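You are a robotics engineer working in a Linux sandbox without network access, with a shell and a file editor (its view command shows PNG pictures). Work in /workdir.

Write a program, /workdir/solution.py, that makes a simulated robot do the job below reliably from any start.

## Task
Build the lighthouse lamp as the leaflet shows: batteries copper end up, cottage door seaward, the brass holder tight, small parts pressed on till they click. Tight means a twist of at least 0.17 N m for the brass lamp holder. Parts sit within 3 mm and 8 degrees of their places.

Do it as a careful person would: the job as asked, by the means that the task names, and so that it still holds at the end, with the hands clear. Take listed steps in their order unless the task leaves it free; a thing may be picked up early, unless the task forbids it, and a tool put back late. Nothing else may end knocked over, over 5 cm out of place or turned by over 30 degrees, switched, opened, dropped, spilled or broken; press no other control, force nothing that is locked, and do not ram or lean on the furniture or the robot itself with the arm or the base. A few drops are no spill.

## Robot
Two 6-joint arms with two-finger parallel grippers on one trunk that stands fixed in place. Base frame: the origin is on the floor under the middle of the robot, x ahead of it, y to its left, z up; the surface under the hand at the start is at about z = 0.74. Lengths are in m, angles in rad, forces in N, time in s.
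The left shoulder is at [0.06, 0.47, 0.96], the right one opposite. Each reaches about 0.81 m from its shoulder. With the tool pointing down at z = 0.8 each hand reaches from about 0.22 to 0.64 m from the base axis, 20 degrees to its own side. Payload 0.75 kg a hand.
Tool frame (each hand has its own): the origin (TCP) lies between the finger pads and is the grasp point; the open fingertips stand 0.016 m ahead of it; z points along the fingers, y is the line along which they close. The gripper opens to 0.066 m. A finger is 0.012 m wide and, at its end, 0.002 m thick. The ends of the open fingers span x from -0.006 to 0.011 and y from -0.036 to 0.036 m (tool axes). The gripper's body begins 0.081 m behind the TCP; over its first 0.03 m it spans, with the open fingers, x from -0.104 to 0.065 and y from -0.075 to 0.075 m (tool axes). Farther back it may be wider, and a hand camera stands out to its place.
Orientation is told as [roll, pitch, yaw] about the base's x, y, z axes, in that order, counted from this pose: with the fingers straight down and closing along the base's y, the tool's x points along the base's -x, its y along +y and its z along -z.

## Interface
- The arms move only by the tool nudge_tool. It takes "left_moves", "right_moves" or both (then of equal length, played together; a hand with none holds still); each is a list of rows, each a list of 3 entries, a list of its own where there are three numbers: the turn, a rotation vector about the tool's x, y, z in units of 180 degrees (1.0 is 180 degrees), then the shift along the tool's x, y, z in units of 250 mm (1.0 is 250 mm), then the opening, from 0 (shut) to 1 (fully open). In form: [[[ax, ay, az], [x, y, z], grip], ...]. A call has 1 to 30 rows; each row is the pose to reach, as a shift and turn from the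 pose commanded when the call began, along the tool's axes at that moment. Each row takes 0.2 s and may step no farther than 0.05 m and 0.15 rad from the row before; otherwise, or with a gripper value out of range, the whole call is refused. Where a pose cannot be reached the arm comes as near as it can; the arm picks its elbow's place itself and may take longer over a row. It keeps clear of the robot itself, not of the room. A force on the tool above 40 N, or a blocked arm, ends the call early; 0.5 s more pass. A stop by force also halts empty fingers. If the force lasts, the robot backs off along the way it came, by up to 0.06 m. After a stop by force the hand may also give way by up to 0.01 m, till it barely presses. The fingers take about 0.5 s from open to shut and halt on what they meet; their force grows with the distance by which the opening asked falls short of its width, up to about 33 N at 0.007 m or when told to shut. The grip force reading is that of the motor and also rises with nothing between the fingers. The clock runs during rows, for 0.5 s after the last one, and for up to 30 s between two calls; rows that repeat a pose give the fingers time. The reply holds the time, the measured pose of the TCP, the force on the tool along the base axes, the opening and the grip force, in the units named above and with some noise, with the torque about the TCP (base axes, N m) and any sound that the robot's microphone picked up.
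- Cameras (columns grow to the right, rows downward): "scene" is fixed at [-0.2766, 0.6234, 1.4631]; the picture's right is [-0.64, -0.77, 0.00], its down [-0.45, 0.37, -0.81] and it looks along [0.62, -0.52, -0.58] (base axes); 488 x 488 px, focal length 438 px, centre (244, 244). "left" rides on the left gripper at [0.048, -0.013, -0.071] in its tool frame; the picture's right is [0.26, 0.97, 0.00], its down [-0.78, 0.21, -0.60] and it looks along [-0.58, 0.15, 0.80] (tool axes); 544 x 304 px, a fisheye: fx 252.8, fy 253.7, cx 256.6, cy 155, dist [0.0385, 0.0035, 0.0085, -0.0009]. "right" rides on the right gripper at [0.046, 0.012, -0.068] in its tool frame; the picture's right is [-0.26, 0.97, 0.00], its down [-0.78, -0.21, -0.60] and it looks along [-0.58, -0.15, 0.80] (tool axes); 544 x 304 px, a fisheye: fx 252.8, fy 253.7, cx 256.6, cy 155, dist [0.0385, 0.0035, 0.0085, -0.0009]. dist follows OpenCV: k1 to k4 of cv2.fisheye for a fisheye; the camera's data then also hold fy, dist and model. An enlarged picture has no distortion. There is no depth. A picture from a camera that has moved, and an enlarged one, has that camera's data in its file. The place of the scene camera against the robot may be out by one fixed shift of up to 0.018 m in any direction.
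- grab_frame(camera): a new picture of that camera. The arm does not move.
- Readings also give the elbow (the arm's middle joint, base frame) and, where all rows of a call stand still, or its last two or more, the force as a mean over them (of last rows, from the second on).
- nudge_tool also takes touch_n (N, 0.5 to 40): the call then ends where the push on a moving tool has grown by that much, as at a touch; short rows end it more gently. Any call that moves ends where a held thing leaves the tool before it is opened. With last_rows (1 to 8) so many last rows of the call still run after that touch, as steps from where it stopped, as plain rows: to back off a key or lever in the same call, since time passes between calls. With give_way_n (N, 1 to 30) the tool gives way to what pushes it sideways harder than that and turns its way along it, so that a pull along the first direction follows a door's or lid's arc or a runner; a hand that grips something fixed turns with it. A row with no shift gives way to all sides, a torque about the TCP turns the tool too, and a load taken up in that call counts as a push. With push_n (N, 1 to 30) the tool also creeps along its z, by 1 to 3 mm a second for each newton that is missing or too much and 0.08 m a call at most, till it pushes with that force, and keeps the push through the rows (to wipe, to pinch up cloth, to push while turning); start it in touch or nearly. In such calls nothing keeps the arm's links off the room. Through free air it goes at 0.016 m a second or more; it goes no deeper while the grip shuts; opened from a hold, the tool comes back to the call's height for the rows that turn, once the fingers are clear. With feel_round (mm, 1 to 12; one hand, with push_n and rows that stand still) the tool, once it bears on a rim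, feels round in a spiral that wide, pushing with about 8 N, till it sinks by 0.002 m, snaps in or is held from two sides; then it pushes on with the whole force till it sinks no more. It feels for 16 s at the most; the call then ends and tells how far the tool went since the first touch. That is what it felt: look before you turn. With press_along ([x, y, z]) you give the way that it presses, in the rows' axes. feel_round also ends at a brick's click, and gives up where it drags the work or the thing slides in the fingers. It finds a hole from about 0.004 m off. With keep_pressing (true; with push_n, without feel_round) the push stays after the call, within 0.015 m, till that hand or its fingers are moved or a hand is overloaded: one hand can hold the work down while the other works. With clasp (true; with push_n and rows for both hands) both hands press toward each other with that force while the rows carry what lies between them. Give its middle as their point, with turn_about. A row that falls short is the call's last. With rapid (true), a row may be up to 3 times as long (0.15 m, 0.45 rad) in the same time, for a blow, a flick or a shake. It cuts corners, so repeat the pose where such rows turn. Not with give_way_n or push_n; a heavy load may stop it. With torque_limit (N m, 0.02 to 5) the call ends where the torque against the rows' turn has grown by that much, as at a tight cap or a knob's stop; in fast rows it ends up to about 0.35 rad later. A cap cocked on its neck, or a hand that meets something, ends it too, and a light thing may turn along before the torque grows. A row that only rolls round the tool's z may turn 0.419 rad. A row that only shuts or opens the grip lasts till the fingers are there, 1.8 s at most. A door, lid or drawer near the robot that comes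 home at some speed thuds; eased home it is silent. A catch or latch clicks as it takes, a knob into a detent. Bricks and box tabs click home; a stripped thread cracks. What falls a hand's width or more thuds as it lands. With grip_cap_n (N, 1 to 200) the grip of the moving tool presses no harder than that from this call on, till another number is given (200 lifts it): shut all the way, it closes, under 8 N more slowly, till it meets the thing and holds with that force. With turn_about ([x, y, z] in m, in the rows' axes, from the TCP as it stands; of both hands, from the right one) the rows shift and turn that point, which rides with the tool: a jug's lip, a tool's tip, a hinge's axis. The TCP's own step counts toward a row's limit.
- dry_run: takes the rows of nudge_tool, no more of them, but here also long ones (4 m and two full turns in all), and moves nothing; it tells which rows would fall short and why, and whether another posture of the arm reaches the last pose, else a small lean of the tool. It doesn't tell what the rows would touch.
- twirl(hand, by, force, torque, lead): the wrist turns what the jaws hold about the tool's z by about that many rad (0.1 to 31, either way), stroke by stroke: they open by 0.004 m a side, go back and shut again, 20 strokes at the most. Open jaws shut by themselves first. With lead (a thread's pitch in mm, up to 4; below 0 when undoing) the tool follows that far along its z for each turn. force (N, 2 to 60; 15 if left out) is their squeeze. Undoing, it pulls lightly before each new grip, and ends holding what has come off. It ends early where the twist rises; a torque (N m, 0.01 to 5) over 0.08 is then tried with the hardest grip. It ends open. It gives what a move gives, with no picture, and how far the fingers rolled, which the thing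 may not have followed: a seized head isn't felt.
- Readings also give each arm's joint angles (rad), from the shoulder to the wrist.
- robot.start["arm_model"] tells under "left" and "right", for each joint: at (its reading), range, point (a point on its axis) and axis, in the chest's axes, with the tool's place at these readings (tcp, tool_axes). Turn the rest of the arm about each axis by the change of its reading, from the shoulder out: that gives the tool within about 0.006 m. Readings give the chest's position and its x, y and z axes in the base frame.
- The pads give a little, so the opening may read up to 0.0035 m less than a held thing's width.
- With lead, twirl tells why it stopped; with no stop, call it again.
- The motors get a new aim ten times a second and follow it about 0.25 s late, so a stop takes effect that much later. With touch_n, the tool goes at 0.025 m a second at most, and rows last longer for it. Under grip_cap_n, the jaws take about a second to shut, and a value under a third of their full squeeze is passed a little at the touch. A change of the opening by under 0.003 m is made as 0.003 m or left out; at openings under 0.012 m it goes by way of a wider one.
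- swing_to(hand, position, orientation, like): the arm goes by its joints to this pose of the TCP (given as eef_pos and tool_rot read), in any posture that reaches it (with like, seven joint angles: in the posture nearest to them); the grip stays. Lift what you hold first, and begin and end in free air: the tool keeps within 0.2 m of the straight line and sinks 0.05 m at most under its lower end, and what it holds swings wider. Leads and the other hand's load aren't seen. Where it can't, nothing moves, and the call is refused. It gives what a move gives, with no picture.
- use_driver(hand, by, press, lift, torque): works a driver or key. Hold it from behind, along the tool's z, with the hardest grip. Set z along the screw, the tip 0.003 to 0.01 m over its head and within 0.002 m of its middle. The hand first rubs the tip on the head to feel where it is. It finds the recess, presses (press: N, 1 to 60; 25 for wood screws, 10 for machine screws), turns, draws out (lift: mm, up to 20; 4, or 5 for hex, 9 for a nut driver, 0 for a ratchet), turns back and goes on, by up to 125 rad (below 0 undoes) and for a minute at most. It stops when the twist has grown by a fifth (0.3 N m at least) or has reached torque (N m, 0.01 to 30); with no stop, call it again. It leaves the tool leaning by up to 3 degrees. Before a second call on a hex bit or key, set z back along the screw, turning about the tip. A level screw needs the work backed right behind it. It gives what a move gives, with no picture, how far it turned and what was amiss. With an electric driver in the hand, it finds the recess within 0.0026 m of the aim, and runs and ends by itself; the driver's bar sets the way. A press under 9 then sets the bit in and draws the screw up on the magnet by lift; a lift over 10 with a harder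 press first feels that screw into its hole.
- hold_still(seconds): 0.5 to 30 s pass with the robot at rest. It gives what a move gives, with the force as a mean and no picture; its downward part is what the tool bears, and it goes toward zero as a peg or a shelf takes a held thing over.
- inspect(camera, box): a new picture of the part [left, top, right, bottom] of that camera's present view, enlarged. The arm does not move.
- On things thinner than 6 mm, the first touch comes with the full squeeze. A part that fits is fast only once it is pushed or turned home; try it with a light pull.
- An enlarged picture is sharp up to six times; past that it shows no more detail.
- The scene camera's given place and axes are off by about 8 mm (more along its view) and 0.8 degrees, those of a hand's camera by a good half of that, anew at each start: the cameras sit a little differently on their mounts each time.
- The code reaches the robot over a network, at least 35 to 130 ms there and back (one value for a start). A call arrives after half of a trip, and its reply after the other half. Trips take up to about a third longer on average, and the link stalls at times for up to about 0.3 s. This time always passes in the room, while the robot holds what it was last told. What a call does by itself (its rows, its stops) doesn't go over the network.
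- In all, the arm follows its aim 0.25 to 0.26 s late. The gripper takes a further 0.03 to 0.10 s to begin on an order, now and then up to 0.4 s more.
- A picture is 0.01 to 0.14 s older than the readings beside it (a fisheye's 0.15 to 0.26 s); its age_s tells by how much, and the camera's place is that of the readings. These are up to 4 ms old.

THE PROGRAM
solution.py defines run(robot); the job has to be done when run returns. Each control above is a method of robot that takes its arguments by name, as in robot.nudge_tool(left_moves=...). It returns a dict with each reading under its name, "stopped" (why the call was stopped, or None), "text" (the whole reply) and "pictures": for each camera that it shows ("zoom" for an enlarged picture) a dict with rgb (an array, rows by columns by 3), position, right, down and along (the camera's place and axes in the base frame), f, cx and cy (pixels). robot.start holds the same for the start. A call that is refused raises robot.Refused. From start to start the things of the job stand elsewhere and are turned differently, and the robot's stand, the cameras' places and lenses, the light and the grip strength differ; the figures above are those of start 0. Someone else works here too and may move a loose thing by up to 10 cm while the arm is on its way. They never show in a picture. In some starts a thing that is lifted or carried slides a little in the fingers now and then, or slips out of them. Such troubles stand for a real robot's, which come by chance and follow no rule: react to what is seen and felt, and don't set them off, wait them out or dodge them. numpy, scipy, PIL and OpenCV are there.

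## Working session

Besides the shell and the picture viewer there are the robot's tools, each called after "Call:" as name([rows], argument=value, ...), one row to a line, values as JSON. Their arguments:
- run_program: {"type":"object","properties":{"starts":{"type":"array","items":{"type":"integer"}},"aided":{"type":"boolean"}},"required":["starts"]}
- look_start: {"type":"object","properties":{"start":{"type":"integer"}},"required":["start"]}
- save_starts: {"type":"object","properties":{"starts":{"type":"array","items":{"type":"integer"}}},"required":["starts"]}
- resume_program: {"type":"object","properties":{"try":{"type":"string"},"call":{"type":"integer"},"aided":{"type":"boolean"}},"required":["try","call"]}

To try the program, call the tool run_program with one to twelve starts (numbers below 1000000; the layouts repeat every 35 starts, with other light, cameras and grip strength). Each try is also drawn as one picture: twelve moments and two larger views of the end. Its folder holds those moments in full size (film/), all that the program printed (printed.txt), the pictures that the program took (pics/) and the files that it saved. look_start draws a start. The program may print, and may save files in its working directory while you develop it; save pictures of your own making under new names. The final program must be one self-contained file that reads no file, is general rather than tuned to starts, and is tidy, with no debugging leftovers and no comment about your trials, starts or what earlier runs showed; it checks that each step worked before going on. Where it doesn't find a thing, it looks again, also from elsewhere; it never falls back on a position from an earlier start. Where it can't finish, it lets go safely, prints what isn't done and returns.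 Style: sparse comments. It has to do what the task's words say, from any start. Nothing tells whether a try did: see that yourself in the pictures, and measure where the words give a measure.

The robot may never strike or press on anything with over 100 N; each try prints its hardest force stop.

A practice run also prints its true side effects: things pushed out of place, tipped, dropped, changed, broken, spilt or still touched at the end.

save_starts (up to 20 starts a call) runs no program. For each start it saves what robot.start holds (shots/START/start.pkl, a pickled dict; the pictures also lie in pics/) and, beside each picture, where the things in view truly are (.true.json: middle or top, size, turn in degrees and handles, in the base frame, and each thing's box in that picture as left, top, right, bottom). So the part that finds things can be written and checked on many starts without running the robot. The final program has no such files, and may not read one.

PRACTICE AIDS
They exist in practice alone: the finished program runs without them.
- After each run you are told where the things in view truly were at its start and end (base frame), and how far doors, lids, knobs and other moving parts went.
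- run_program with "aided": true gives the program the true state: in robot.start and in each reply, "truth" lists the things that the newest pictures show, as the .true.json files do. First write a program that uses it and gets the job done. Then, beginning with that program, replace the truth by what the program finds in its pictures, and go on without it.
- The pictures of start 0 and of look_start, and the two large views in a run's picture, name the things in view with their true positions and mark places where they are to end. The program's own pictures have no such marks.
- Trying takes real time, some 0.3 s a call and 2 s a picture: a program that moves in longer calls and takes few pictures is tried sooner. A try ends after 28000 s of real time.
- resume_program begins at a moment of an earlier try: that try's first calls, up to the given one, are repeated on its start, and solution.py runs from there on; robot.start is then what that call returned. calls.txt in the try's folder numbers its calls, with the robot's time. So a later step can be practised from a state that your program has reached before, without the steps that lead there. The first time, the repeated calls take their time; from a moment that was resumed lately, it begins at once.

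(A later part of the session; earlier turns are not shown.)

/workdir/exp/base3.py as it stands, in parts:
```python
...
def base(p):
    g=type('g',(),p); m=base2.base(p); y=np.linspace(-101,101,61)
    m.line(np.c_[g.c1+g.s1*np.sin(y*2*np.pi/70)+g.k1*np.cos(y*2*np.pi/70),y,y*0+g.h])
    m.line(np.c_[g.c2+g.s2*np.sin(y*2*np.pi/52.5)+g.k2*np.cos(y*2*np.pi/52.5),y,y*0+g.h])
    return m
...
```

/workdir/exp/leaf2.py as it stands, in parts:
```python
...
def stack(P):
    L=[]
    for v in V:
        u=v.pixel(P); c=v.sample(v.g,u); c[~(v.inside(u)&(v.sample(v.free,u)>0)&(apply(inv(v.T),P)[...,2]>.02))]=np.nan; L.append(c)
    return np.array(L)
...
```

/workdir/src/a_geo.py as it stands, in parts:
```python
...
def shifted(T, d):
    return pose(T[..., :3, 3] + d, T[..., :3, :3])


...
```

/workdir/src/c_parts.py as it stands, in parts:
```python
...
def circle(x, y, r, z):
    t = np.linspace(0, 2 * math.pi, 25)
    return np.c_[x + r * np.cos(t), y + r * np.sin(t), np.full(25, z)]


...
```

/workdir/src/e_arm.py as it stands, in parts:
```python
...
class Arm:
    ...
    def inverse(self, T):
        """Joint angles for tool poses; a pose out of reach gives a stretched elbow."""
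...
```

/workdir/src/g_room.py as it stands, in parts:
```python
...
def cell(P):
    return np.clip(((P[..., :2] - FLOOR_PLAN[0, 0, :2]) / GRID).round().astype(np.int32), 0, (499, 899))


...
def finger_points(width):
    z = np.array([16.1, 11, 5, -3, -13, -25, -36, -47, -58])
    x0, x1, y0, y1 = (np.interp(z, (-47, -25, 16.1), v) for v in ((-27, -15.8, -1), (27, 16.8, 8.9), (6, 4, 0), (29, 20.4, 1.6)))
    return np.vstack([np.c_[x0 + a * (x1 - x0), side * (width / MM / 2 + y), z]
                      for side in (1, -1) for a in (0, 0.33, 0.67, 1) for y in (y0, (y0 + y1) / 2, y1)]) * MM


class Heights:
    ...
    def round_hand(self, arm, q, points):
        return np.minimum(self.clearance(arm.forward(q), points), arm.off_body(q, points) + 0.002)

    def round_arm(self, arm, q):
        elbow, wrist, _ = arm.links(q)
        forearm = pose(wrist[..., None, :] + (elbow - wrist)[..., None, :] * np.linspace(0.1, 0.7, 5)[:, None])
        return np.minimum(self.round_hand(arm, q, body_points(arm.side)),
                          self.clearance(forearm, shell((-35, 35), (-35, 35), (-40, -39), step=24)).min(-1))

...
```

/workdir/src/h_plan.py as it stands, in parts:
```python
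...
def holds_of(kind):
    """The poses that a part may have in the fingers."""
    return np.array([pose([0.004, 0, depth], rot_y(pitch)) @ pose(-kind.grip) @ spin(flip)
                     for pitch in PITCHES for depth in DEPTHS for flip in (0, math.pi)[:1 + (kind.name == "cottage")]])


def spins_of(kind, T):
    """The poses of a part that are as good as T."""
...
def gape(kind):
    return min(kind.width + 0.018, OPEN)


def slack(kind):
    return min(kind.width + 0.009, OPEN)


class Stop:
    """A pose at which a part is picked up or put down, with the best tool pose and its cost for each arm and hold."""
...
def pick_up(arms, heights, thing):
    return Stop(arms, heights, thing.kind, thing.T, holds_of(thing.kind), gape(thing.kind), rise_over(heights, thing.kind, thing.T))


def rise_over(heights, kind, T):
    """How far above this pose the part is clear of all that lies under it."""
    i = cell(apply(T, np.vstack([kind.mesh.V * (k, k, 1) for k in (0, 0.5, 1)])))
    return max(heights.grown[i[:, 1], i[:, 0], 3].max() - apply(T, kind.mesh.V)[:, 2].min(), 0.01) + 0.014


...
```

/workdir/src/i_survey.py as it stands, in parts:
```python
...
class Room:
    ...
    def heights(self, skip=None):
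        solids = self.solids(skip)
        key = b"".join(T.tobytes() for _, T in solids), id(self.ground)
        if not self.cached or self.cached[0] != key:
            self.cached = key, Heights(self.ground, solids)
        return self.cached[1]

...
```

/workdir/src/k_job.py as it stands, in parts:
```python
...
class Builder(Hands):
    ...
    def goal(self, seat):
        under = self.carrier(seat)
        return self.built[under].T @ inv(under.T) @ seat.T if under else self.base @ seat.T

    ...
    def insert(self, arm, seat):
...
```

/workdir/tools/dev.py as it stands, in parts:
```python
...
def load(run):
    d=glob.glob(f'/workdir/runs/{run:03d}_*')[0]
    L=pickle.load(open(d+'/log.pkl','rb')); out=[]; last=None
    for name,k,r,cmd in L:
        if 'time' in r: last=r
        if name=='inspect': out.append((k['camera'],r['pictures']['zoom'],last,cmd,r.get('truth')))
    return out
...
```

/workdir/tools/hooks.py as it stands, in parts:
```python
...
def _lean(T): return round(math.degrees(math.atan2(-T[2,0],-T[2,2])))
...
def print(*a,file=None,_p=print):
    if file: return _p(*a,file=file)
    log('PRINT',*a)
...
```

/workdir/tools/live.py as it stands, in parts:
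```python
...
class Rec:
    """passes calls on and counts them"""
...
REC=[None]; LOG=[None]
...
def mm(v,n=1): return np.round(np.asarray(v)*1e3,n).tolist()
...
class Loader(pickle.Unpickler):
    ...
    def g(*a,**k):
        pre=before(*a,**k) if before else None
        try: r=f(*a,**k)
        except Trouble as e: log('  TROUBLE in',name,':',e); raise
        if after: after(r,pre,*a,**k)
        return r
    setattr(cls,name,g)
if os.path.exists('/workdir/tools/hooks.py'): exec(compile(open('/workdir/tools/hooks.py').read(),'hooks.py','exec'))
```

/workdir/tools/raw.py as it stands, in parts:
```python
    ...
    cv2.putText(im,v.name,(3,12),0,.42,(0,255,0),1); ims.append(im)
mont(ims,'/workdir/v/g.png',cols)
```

```bash
cd /workdir; cat > tools/off.py <<'E'
import sys; sys.path.insert(0,'/workdir/tools')
from live import *
import live
REC[0]=Rec.__new__(Rec); REC[0].n=0; LOG[0]=open('/dev/null','w')
def ckpt(run,k=-1):
    fs=sorted(glob.glob(f'/workdir/runs/{run}*/ck/*.pkl'),key=lambda f:float(os.path.basename(f).split('_')[0]))
    return Loader(open(fs[k],'rb')).load()[0]
def why(job,th,H=None,most=8):
    kind=th.kind; holds=holds_of(kind); H=H or job.heights(th); rows=[]
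    for k,arm in enumerate(job.arms):
        tools=(spins_of(kind,th.T)@inv(holds)[:,None]).reshape(-1,4,4); tools=tools[tools[:,2,2]<-0.2]
        q=arm.inverse(np.stack([tools,tools@BACK_OFF,shifted(tools,UP*0.025)])); room=arm.room(q).min(0); ok=room>-0.1
        if not ok.any(): continue
        tools,q,room=tools[ok],q[:,ok],room[ok]
        f=H.round_hand(arm,q[0],finger_points(gape(kind))); b=H.round_arm(arm,q[:2]).min(0)
        bad=np.maximum(.02-room,0)*.1+np.maximum(.001-f,0)+np.maximum(.004-b,0)
        rows+=[(bad[i],arm.hand,live._lean(tools[i]),round(math.degrees(math.atan2(tools[i][1,2],tools[i][0,2]))),round(float(room[i]),2),round(float(f[i])*1e3,1),round(float(b[i])*1e3,1)) for i in range(len(tools))]
    for r in sorted(rows)[:most]: print('    ',r[1:])
def topview(job,name,th=None):
    im=np.dstack([np.clip((job.heights().map-TABLE)*3000,0,255)]*2+[job.bare*90]).astype(np.uint8)
    for t in job.loose: cv2.circle(im,tuple(int(v) for v in cell(t.middle)),3,(0,0,255) if t is th else (0,200,0),-1)
    return np.ascontiguousarray(im.transpose(1,0,2)[::-1,::-1][50:420,80:820])
E
cat > exp/why2.py <<'E'
import sys; sys.path.insert(0,'/workdir/tools')
from off import *
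ims=[]
for s,name in ((0,'buoy'),(1,'bulb'),(2,'chimney'),(3,'battery'),(7,'battery'),(8,'boat')):
    job=ckpt(f'038_start{s}'); seat=[x for x in SEATS if x.kind.name==name and x not in job.built][0]
    for th in [t for t in job.loose if t.kind.name==name][:1]:
        a=pick_up(job.arms,job.heights(th),th); g=job.goal(seat); H=job.heights(th)
        b=Stop(job.arms,H,th.kind,g,holds_of(th.kind),slack(th.kind),rise_over(H,th.kind,g),False)
        print(s,name,mm(th.middle,0),round(math.degrees(th.tilt)),'axis',th.T[:3,2].round(2),th.T[:3,0].round(2),'pick',np.isfinite(a.costs).sum(1),'goal',np.isfinite(b.costs).sum(1),'base',mm(job.base[:2,3],0))
        why(job,th,most=4); im=topview(job,name,th); cv2.putText(im,f'{s} {name}',(5,15),0,.5,(255,255,255)); ims.append(im)
cv2.imwrite('/workdir/v/g.png',np.vstack([np.hstack(ims[i:i+2]) for i in (0,2,4)]))
E
cd /tmp; python3 /workdir/exp/why2.py; grep -h "PLAN\|refit" /workdir/runs/038_start7/log.txt
```

```text
83 PLAN holder [589.0, 135.0, 750.0] 0 left lean 15 halt ([320.0, 144.0], 0) 3.0s
85   refit holder True 0.91 [-1.5, -0.3, 0.8] [-0.1, -0.3, 0.0]
98 PLAN battery [646.0, -54.0, 764.0] 0 right lean 45 halt None 0.2s
101   refit battery False 0.89 [0.0, 0.0, 0.0] [0.0, 0.0, 0.0]
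```

View /workdir/v/g.png

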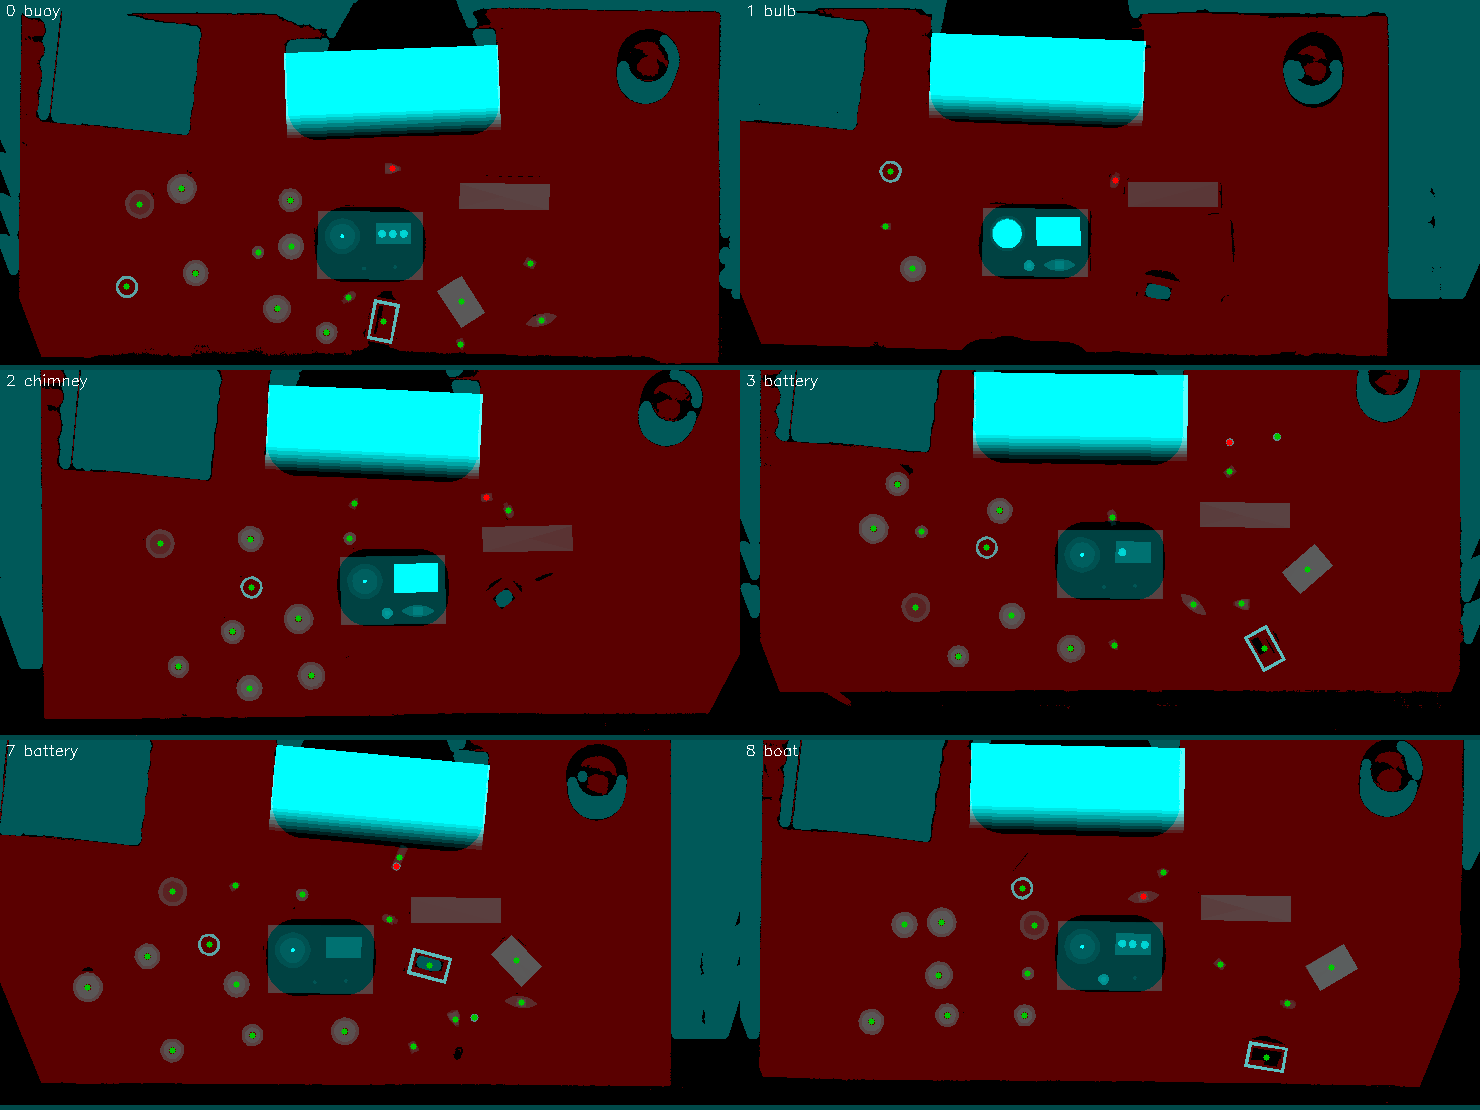

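```bash
cd /workdir && wc -l src/*.py tools/*.py && cat src/h_plan.py
```

```text
   110 src/a_geo.py
    99 src/b_mesh.py
   169 src/c_parts.py
   178 src/d_view.py
   218 src/e_arm.py
    87 src/f_see.py
   103 src/g_room.py
   134 src/h_plan.py
   204 src/i_survey.py
   177 src/j_hands.py
   302 src/k_job.py
    24 tools/cam.py
    98 tools/dev.py
    16 tools/digest.py
    49 tools/hooks.py
    60 tools/live.py
    14 tools/main.py
    12 tools/mont.py
    22 tools/off.py
    11 tools/raw.py
    15 tools/show.py
     8 tools/sub.py
    76 tools/xlib.py
  2186 total
# ---------------------------------------------------------------- planning grips

BACK_OFF = pose([0, 0, -0.045])
PITCHES = np.radians(np.arange(-180, 180, 7.5))
DEPTHS = (0.006, 0.0095, 0.0125)


def holds_of(kind):
    """The poses that a part may have in the fingers."""
    return np.array([pose([0.004, 0, depth], rot_y(pitch)) @ pose(-kind.grip) @ spin(flip)
                     for pitch in PITCHES for depth in DEPTHS for flip in (0, math.pi)[:1 + (kind.name == "cottage")]])


def spins_of(kind, T):
    """The poses of a part that are as good as T."""
    if kind.turns:
        return T @ spin(np.array([0, math.pi][:1 + (kind.name != "cottage")]))
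    if abs(T[2, 2]) > 0.98:
        return T @ spin(np.radians(np.arange(0, 360, 10)))
    return T @ spin(math.atan2(T[2, 1], T[2, 0]) + np.array([0, math.pi]))


def stance_costs(arm, heights, tools, opening, rise=0.025, back_off=True):
    """What it costs to grip or let go at each tool pose, and to come and go; infinite where it cannot be done."""
    T, costs = tools.reshape(-1, 4, 4), np.full(tools.shape[:-2], np.inf)
    k = np.flatnonzero(T[:, 2, 2] < -0.3)
    q = arm.inverse(np.stack([T[k], T[k] @ BACK_OFF if back_off else T[k], shifted(T[k], UP * rise)]))
    room = arm.room(q).min(0)
    keep = (room > 0.02) & (np.abs(q - q[0]).max((0, 2)) < 0.9)
    k, q, room = k[keep], q[:, keep], room[keep]
    fingers = heights.round_hand(arm, q[0], finger_points(opening))
    keep = fingers > 0.001
    k, q, room, fingers = k[keep], q[:, keep], room[keep], fingers[keep]
    body = heights.round_arm(arm, q[:1 + back_off]).min(0, initial=1)
    lean = np.arccos(np.clip(-T[k, 2, 2], -1, 1))
    cost = (lean / 0.7) ** 2 + 0.1 / (room + 0.05) + ((0.02 - body) / 0.01) ** 2 + 0.0015 / fingers + 0.1 / q[0, :, 4] ** 2
    costs.flat[k] = np.where(body > 0.004, cost, np.inf)
    return costs


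def gape(kind):
    return min(kind.width + 0.018, OPEN)


def slack(kind):
    return min(kind.width + 0.009, OPEN)


class Stop:
    """A pose at which a part is picked up or put down, with the best tool pose and its cost for each arm and hold."""

    def __init__(self, arms, heights, kind, T, holds, opening, rise=0.025, back_off=True):
        self.T, tools = T, spins_of(kind, T) @ inv(holds)[:, None]
        costs = np.array([stance_costs(arm, heights, tools, opening, rise, back_off) for arm in arms])
        self.costs, self.tools = costs.min(2), tools[np.arange(len(holds)), costs.argmin(2)]
        self.settled = self


def pick_up(arms, heights, thing):
    return Stop(arms, heights, thing.kind, thing.T, holds_of(thing.kind), gape(thing.kind), rise_over(heights, thing.kind, thing.T))


def rise_over(heights, kind, T):
    """How far above this pose the part is clear of all that lies under it."""
    i = cell(apply(T, np.vstack([kind.mesh.V * (k, k, 1) for k in (0, 0.5, 1)])))
    return max(heights.grown[i[:, 1], i[:, 0], 3].max() - apply(T, kind.mesh.V)[:, 2].min(), 0.01) + 0.014


def view_poses(arm, heights, point, distance, facing=None, short=0.06):
    """Joint angles from which the hand's camera sees the point, with their costs."""
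    R = rot_z(np.radians(np.arange(0, 360, 15)))[:, None] @ rot_y(-np.radians(np.arange(-30, 50, 10))) @ DOWN_TOOL
    R = R.reshape(-1, 3, 3)
    sight = R @ unit([-0.42, 0.11 * arm.side, 0.9])
    T = pose(point - sight * distance - R @ arm.mount[:3, 3], R)
    q = arm.inverse(T)
    keep = (arm.room(q) > 0.03) & heights.in_sight(point - sight * distance, np.broadcast_to(point, sight.shape), short)
    q, sight = q[keep], sight[keep]
    keep = np.minimum(heights.round_arm(arm, q), heights.round_hand(arm, q, finger_points(OPEN))) > 0.015
    q, sight = q[keep], sight[keep]
    odd = (np.arccos(-sight[:, 2]) - 0.5) ** 2
    if facing is not None:
        odd = 4 * np.min([1 + sight @ unit(side * facing + UP * 0.8) for side in (1, -1)], 0)
    return q, 4 * odd + 0.3 * np.linalg.norm((q - arm.joints) * (1, 1, 1, 0.5, 0.5, 0.5), axis=1)


def alike(kind, T, near):
    """The pose that looks like T and is turned most like near."""
    if kind.name == "chimney" and T[:3, 2] @ near[:3, 2] < 0:
        T = T @ MARKS[kind.name][3]
    M = T[:3, :3].T @ near[:3, :3]
    turn = math.atan2(M[1, 0] - M[0, 1], M[0, 0] + M[1, 1])
    return T @ spin(round(turn / math.pi) * math.pi if kind.turns else turn)


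def halts(arms, heights, kind, tilts, holds, spots, lift=0.0):
    """Ways to put a part down in between. The buoy may be let go at a slant, from which it rocks upright."""
    stops = []
    for spot in spots:
        for tilt in tilts:
            stops += [Stop(arms, heights, kind, shifted(kind.resting(spot, tilt, yaw), UP * lift), holds, gape(kind))
                      for yaw in kind.yaws(tilt)[::2]]
            if tilt == 0 and kind.name == "buoy" and max(tilts) > 1.7:
                upright = stops[-1]
                for yaw in kind.yaws(1)[::2]:
                    stops.append(Stop(arms, heights, kind, kind.resting(spot, 0.45, yaw), holds, gape(kind)))
                    stops[-1].settled = upright
    return stops


def plan(arms, heights, thing, goal, spots, later=None):
    """The first leg of the cheapest way to the goal: the arm, its tool pose, and where to put the part down, if at all.
    With the heights as they will be later, the part is only put where it can be had then."""
    kind, holds = thing.kind, holds_of(thing.kind)
    shallow = 40 * (holds @ [*kind.grip, 1])[:, 2]
    stops, heights = [pick_up(arms, heights, thing)], later or heights
    stops.append(Stop(arms, heights, kind, goal, holds, slack(kind), rise_over(heights, kind, goal), False))
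    if later or not (stops[0].costs + stops[1].costs).min() < 9:
        tilts = [tilt for tilt in kind.tilts if tilt == 0 or abs(tilt - thing.tilt) < 0.15 or tilt < 2.4 < thing.tilt]
        stops += halts(arms, heights, kind, tilts, holds, spots())
    hidden = np.maximum(holds[:, 0, 2] + 0.2, 0) ** 2 * 12
    into = np.array([(stop.costs + shallow + hidden * (1 if stop is stops[1] else 0.3)).ravel() for stop in stops])
    out_of = np.array([(stop.settled.costs + shallow).ravel() for stop in stops])
    legs = np.array([(costs + into).min(1) for costs in out_of]) + 4
    to_go = legs[:, 1]
    for _ in range(3):
        to_go = np.minimum(to_go, (legs + to_go)[:, 2:].min(1, initial=np.inf))
    to_go[:2] = np.inf, np.inf if later else 0
    second = (legs[0] + to_go).argmin()
    if not np.isfinite(legs[0, second] + to_go[second]):
        raise Trouble(f"the {kind.name} cannot be brought to its place")
    k, hold = divmod((out_of[0] + into[second]).argmin(), len(holds))
    return arms[k], stops[0].tools[k, hold], None if second == 1 else stops[second]
```

```bash
cd /workdir && cat src/g_room.py src/i_survey.py
```

```text
# ---------------------------------------------------------------- keeping clear

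GRID = 0.002
FLOOR_PLAN = np.dstack([*np.meshgrid(np.arange(500) * GRID, np.arange(900) * GRID - 0.9), np.full((900, 500), TABLE)])


def cell(P):
    return np.clip(((P[..., :2] - FLOOR_PLAN[0, 0, :2]) / GRID).round().astype(np.int32), 0, (499, 899))


def disc(radius):
    return cv2.getStructuringElement(cv2.MORPH_ELLIPSE, (2 * radius + 1,) * 2)


def shell(*spans, step=12):
    """Points on the faces of a box given in mm."""
    P = np.stack(np.meshgrid(*(np.linspace(a, b, math.ceil((b - a) / step) + 1) for a, b in spans)), -1).reshape(-1, 3)
    return P[((P == P.min(0)) | (P == P.max(0))).any(1)] * MM


def body_points(side):
    return np.vstack([shell((-36, 28), (-84, 84), (-100, -68)), shell((-120, -36), (-20, 20), (-136, -93)),
                      shell((35, 67), sorted((0, -25 * side)), (-90, -68)), shell((-36, 36), (-36, 36), (-235, -110), step=18)])


def finger_points(width):
    z = np.array([16.1, 11, 5, -3, -13, -25, -36, -47, -58])
    x0, x1, y0, y1 = (np.interp(z, (-47, -25, 16.1), v) for v in ((-27, -15.8, -1), (27, 16.8, 8.9), (6, 4, 0), (29, 20.4, 1.6)))
    return np.vstack([np.c_[x0 + a * (x1 - x0), side * (width / MM / 2 + y), z]
                      for side in (1, -1) for a in (0, 0.33, 0.67, 1) for y in (y0, (y0 + y1) / 2, y1)]) * MM


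class Heights:
    """The room as a height for each spot of the table, also grown sideways in steps."""

    def __init__(self, ground, things=()):
        self.map = ground.astype(np.float32)
        for mesh, T in things:
            faces, layer = apply(T, mesh.V)[mesh.F[mesh.N @ T[2, :3] > -0.2]], np.zeros_like(self.map)
            tops = faces[..., 2].max(1)
            for corners, top in zip(cell(faces[np.argsort(tops)]), np.sort(tops)):
                cv2.fillConvexPoly(layer, corners, top)
            np.maximum(self.map, layer, out=self.map)
        self.grown = np.dstack([self.map, *(cv2.dilate(self.map, disc(r)) for r in (1, 3, 6, 10))])

    def clearance(self, T, points):
        """About how far the points, in each of the poses, stay from everything; 0.02 at most."""
        P = points.astype(np.float32) @ np.swapaxes(T[..., :3, :3], -1, -2).astype(np.float32) + T[..., None, :3, 3].astype(np.float32)
        i = cell(P)
        above = np.maximum(P[..., 2:] - self.grown[i[..., 1], i[..., 0]], np.float32([-9, 0.0015, 0.003, 0.007, 0.013]))
        return np.minimum(above.min((-1, -2)), 0.02)

    def round_hand(self, arm, q, points):
        return np.minimum(self.clearance(arm.forward(q), points), arm.off_body(q, points) + 0.002)

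    def round_arm(self, arm, q):
        elbow, wrist, _ = arm.links(q)
        forearm = pose(wrist[..., None, :] + (elbow - wrist)[..., None, :] * np.linspace(0.1, 0.7, 5)[:, None])
        return np.minimum(self.round_hand(arm, q, body_points(arm.side)),
                          self.clearance(forearm, shell((-35, 35), (-35, 35), (-40, -39), step=24)).min(-1))

    def in_sight(self, eye, point, short=0.04):
        """Whether nothing stands between the eyes and the point, but for its nearest surroundings."""
        way = eye - point
        length = np.linalg.norm(way, axis=-1)[..., None, None]
        P = point[..., None, :] + way[..., None, :] / length * (short + (length - short) * np.linspace(0, 1, 40)[:, None])
        i = cell(P)
        return (P[..., 2] > self.grown[i[..., 1], i[..., 0], 2]).all(-1)

    def route(self, arm, goal, load):
        """Joint angles that lead to the goal with the arm and the load's points in the clear, or None."""
        def margin(q):
            return np.minimum(self.round_arm(arm, q), self.round_hand(arm, q, load))

        def stops(q):
            T = arm.forward(q)
            inward = unit((arm.shoulder - T[:3, 3]) * (1, 1, 0))
            raised = [arm.inverse(shifted(T, UP * up + inward * back)) for up in (0.03, 0.07, 0.12, 0.18, 0.25) for back in (0, 0.08)]
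            raised += [q - (0, turn, fold, 0, 0, 0) for turn in (0.15, 0.3, 0.5, 0.7) for fold in (0, -0.5 * turn, -turn)]
            least = min(margin(q) - 0.001, 0.012)
            return [q] + [p for p in raised if arm.room(p) > min(arm.room(q), 0) - 0.01 and np.abs(p - q).max() < 1.2
                          and margin(p) > 0.012 and margin(np.linspace(q, p, 14)).min() > least]

        def length(ends):
            return sum(norm((b - a) * (1, 1, 1, 0.4, 0.5, 0.2)) for a, b in zip(ends, ends[1:]))

        def free(a, b):
            count = 3 * len(arm.swing(a, b)) + 1
            near = np.linspace(0, count / 12, count)
            least = np.minimum(0.012, np.minimum(margin(a) + 0.012 * (near > 1), margin(b) + 0.012 * (near[::-1] > 1)) - 0.001)
            return (margin(np.linspace(a, b, count)) > least).all()

        start = arm.joints
        if free(start, goal):
            return arm.swing(start, goal)
        ways = [[start, a, b, goal] for a in stops(start) for b in stops(goal)]
        ways = sorted(ways, key=length)[:150] + sorted(([start, a, arm.tucked(a), arm.tucked(b), b, goal] for _, a, b, _ in ways), key=length)[:80]
        for ends in ways:
            if all(free(a, b) for a, b in zip(ends[1:-2], ends[2:-1])):
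                return np.vstack([arm.swing(a, b) for a, b in zip(ends, ends[1:]) if norm(a - b) > 0])
        return None


# ---------------------------------------------------------------- getting to know the table

SWEEP = ((0.24, 0), (0.32, 0), (0.40, 0), (0.44, 0.15), (0.46, 0.35), (0.47, 0.52))


def fit_mount(arm, views):
    """Finds the camera's place on the hand from the fingers, which are what stays dark in all pictures."""
    clean = np.sort(np.stack([view.rgb for view in views]), 0)[-3]
    grey = cv2.GaussianBlur(clean.mean(2), (0, 0), 1.5)
    outline = np.dstack([(grey > 0.5 * np.percentile(grey, 80)) * 150 + 20] * 3).astype(np.uint8)
    lens, T = dict(f=views[0].f, cx=views[0].c[0] + 0.5, cy=views[0].c[1] + 0.5), np.eye(4)
    for rgb, reaches in ((outline, (60, 40, 20, 10, 5)), (clean, (5, 3, 3))):
        T = Fit(View(dict(lens, rgb=rgb), arm.told_mount), finger_mesh(views[0].width), np.eye(4), [0.005] * 3 + [0.012] * 3, reaches, T).T
    arm.mount = inv(T) @ arm.told_mount
    arm.wood = np.median(np.concatenate([view.rgb[:150].reshape(-1, 3)[::7] for view in views]), 0)


def spot_base(view):
    """The base's rough pose by its land and sea, with the evidence for it."""
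    P = FLOOR_PLAN[::2, ::2] + UP * 0.022
    u = view.pixel(P)
    seen = view.sample(np.dstack([view.evidence["land"], view.evidence["sea"]]), u)
    seen = np.maximum(seen, 0) * view.inside(u)[..., None]
    grid, best = np.dstack(np.meshgrid(*[np.arange(-35, 36) * 2 * GRID] * 2)), (0, None)
    if seen.sum((0, 1)).min() > 60:
        for yaw in np.radians(np.arange(0, 360, 7.5)):
            x, y = np.moveaxis(grid @ rot_z(yaw)[:2, :2] / MM, -1, 0)
            slab = (np.abs(x) < 67) & (np.abs(y) < 104)
            land = slab & (x > -22) & (np.hypot(x - ROD[0], y - ROD[1]) > 35) & ((np.abs(x - CELLS[0]) > 20) | (np.abs(y - CELLS[1]) > 34))
            match = cv2.matchTemplate(seen, np.dstack([land, slab & (x < -28)]).astype(np.float32) * 2 - 0.5, cv2.TM_CCORR)
            i, j = np.unravel_index(match.argmax(), match.shape)
            if match[i, j] > best[0]:
                best = (match[i, j], pose([*P[i + 35, j + 35, :2], TABLE], rot_z(yaw)))
    return best


def sight_base(view, weight):
    """A list with the picture, the base's pose in its camera's frame and this weight, or an empty one."""
    view.weigh_colours()
    evidence, T = spot_base(view)
    fit = evidence > 400 and Fit(view, BASE, T, [0.02] * 3 + [0.06] * 3, (24, 16, 10, 6, 3, 3))
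    view.shed()
    return [(view, inv(view.T) @ fit.T, weight)] if fit and fit.score > 0.7 and fit.count > 120 else []


def calibrate(arms, sightings):
    """Finds the joints' offsets, the cameras' places and the base's pose from the base as seen in many postures."""
    def misfit(x):
        base, out = pose([x[0], x[1], TABLE], rot_z(x[2])), []
        for arm, (offsets, step) in zip(arms, x[3:].reshape(2, 2, 6)):
            out += [offsets / 0.05, step / ([0.0005] * 3 + [0.003] * 3)]
            out += [gap(arm.forward(view.read + offsets) @ moved(arm.mount, step) @ seen, base) / ([0.0003] * 3 + [0.0015] * 3) * weight
                    for view, seen, weight in sightings if view.arm is arm]
        return np.concatenate(out)

    rough = sightings[-1][0].T @ sightings[-1][1]
    x = least_squares(misfit, np.r_[rough[:2, 3], yaw_of(rough), np.zeros(24)], loss="soft_l1", f_scale=2).x
    for arm, (offsets, step) in zip(arms, x[3:].reshape(2, 2, 6)):
        arm.offsets, arm.mount = offsets, moved(arm.mount, step)
    return pose([x[0], x[1], TABLE], rot_z(x[2]))


def from_above(views, images):
    """The mean of one image for each picture, laid on the table, and how many pictures show each spot."""
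    total, count = np.zeros((2, *FLOOR_PLAN.shape[:2]))
    for view, image in zip(views, images):
        u = view.pixel(FLOOR_PLAN)
        seen = view.inside(u) & (view.sample(view.free, u) > 0)
        total, count = total + seen * view.sample(image.astype(np.float32), u), count + seen
    return total / np.maximum(count, 1), count


def find_leaflet(views):
    """The leaflet's pose from the foot of the largest white patch."""
    white = from_above(views, [view.white for view in views])[0] > 0.6
    white &= on_table(FLOOR_PLAN) & (FLOOR_PLAN[..., 0] > 0.45) & (np.abs(FLOOR_PLAN[..., 1]) < 0.55)
    _, labels, stats, _ = cv2.connectedComponentsWithStats(cv2.morphologyEx(white.astype(np.uint8), cv2.MORPH_CLOSE, disc(3)))
    if stats[1:, 4].max(initial=0) < 4000:
        return None
    patch = labels == 1 + stats[1:, 4].argmax()
    rows = np.flatnonzero(patch.any(1))
    x, y = FLOOR_PLAN[rows, patch[rows].argmax(1), :2].T
    slope, foot = theilslopes(x, y, method="joint")[:2]
    near = x < foot + slope * y + 0.03
    middle = (y[near].min() + y[near].max()) / 2
    return pose([foot + slope * middle, middle, TABLE], rot_z(-math.atan(slope)))


class Room:
    """What is known of the table, and the arms' ways about it."""

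    def __init__(self, robot):
        self.sounds = []
        self.arms = [Arm(robot, hand, self.sounds) for hand in ("left", "right")]
        self.base, self.fixed, self.loose, self.built, self.sweeps = None, [], [], {}, 0
        self.ground = np.where(FLOOR_PLAN[..., 0] < 0.68, TABLE + 0.165, TABLE + 0.3)
        self.bare = self.cached = self.lost = None

    def solids(self, skip=None):
        return [*self.fixed, *([] if self.base is None else [(BASE, self.base)]),
                *((thing.mesh, thing.T) for thing in [*self.loose, *self.built.values()] if thing is not skip)]

    def heights(self, skip=None):
        solids = self.solids(skip)
        key = b"".join(T.tobytes() for _, T in solids), id(self.ground)
        if not self.cached or self.cached[0] != key:
            self.cached = key, Heights(self.ground, solids)
        return self.cached[1]

    def wanted(self):
        """How many of each kind are still to be found on the table."""
        return {kind: kind.count - sum(seat.kind is kind for seat in self.built) for kind in KINDS.values()}

    def travel(self, arm, goal, skip=None):
        for other in self.arms:
            if other is not arm:
                self.park(other)
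        self.move(arm, goal, skip)

    def move(self, arm, goal, skip=None):
        load = finger_points(max(arm.width, arm.opening))
        if arm.held:
            load = np.vstack([load, apply(arm.hold, arm.held.mesh.V)])
        arm.sync()
        path = self.heights(skip).route(arm, goal, load)
        if path is None:
            raise Trouble(f"the {arm.hand} arm has no free way")
        arm.follow(path)

    def park(self, arm):
        rest = pose([0.25, 0.6 * arm.side, 1.05], DOWN_TOOL)
        if norm(arm.tool[:3, 3] - rest[:3, 3]) > 0.05:
            self.move(arm, arm.inverse(rest))

    def view_of(self, point, distance, radius, facing=None):
        """Takes the handiest free camera to where it sees the point."""
        options = [(cost + (arm.tool[1, 3] * arm.side > 0.55), k, q) for k, arm in enumerate(self.arms) if not arm.held
                   for scale in (1, 1.4) for q, cost in zip(*view_poses(arm, self.heights(), point, distance * scale, facing))
                   for cost in [cost + 2 * scale]]
        if not options:
            raise Trouble("no camera can get a view")
        _, k, q = min(options, key=lambda option: option[0])
        self.travel(self.arms[k], q)
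        return self.arms[k].look(point, radius)

    def sweep(self, arm, shift=0.0):
        """Pictures of the arm's half of the table."""
        views = []
        for y, rows in ((0.46, SWEEP), (0.15, SWEEP[::-1])):
            for x, lean in rows:
                R = rot_y(-lean) @ rot_z(-0.26 * arm.side) @ DOWN_TOOL
                q = arm.inverse(pose([x + shift / 3, (y + shift) * arm.side, 1.04], R))
                if arm.room(q) > 0 and self.heights().round_arm(arm, q) > 0.015:
                    self.travel(arm, q)
                    views.append(arm.look())
        return views

    def survey(self):
        views, sightings = [], []
        for arm in self.arms:
            arm.sync()
        for arm in self.arms:
            views += self.sweep(arm)
            fit_mount(arm, [view for view in views if view.arm is arm])
        for view in views:
            sightings += sight_base(view.arm.aim(view), 0.5)
        if not sightings:
            raise Trouble("the base is not to be seen")
        middle = np.median([(view.T @ seen)[:3, 3] for view, seen, _ in sightings], 0) + UP * 0.03
        for arm in self.arms[::-1]:
            for q in self.varied_postures(arm, middle):
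                self.travel(arm, q)
                sightings += sight_base(arm.look(middle, 0.16), 1.0)
        self.base = calibrate(self.arms, sightings)
        leaflet = find_leaflet([view.arm.aim(view) for view in views])
        self.fixed = [] if leaflet is None else [(LEAFLET, leaflet)]
        self.take_stock(views)

    def varied_postures(self, arm, point, count=7):
        options = np.vstack([view_poses(arm, self.heights(), point, distance, short=distance)[0] for distance in (0.27, 0.33)])
        chosen = [options[np.linalg.norm(options - arm.joints, axis=1).argmin()]]
        while len(chosen) < count:
            apart = np.linalg.norm((options[:, None] - chosen) * (2, 1.5, 1, 1, 1.5, 0.7), axis=2).min(1)
            chosen.append(options[apart.argmax()])
        return sorted(chosen, key=lambda q: q[3] + q[5])

    def take_stock(self, views):
        sightings, self.loose, self.fixed = [], [], [solid for solid in self.fixed if solid[0] is LEAFLET]
        for view in views:
            view.weigh_colours()
            view.ignore(self.solids())
            sightings.append(spot_things(view, KINDS.values()))
            view.shed()
        things = choose(sightings, self.wanted())
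        self.fixed += [(thing.mesh, thing.T) for thing in things if thing.kind.name == "rack"]
        self.loose = [thing for thing in things if thing.kind.name != "rack"]
        for view in views:
            view.ignore(self.solids(), 7)
        bare, count = from_above(views, [view.bare for view in views])
        self.bare = ((bare > 0.5) | (count == 0)) & (cv2.morphologyEx((bare > 0.5).astype(np.uint8), cv2.MORPH_CLOSE, disc(30)) > 0)
        clutter = cv2.morphologyEx(((bare < 0.2) & (count > 0) & (FLOOR_PLAN[..., 0] > 0.3)).astype(np.uint8), cv2.MORPH_OPEN, disc(5))
        self.ground = TABLE + np.maximum(0.03 * clutter, 0.025 * (FLOOR_PLAN[..., 0] < 0.17))
```

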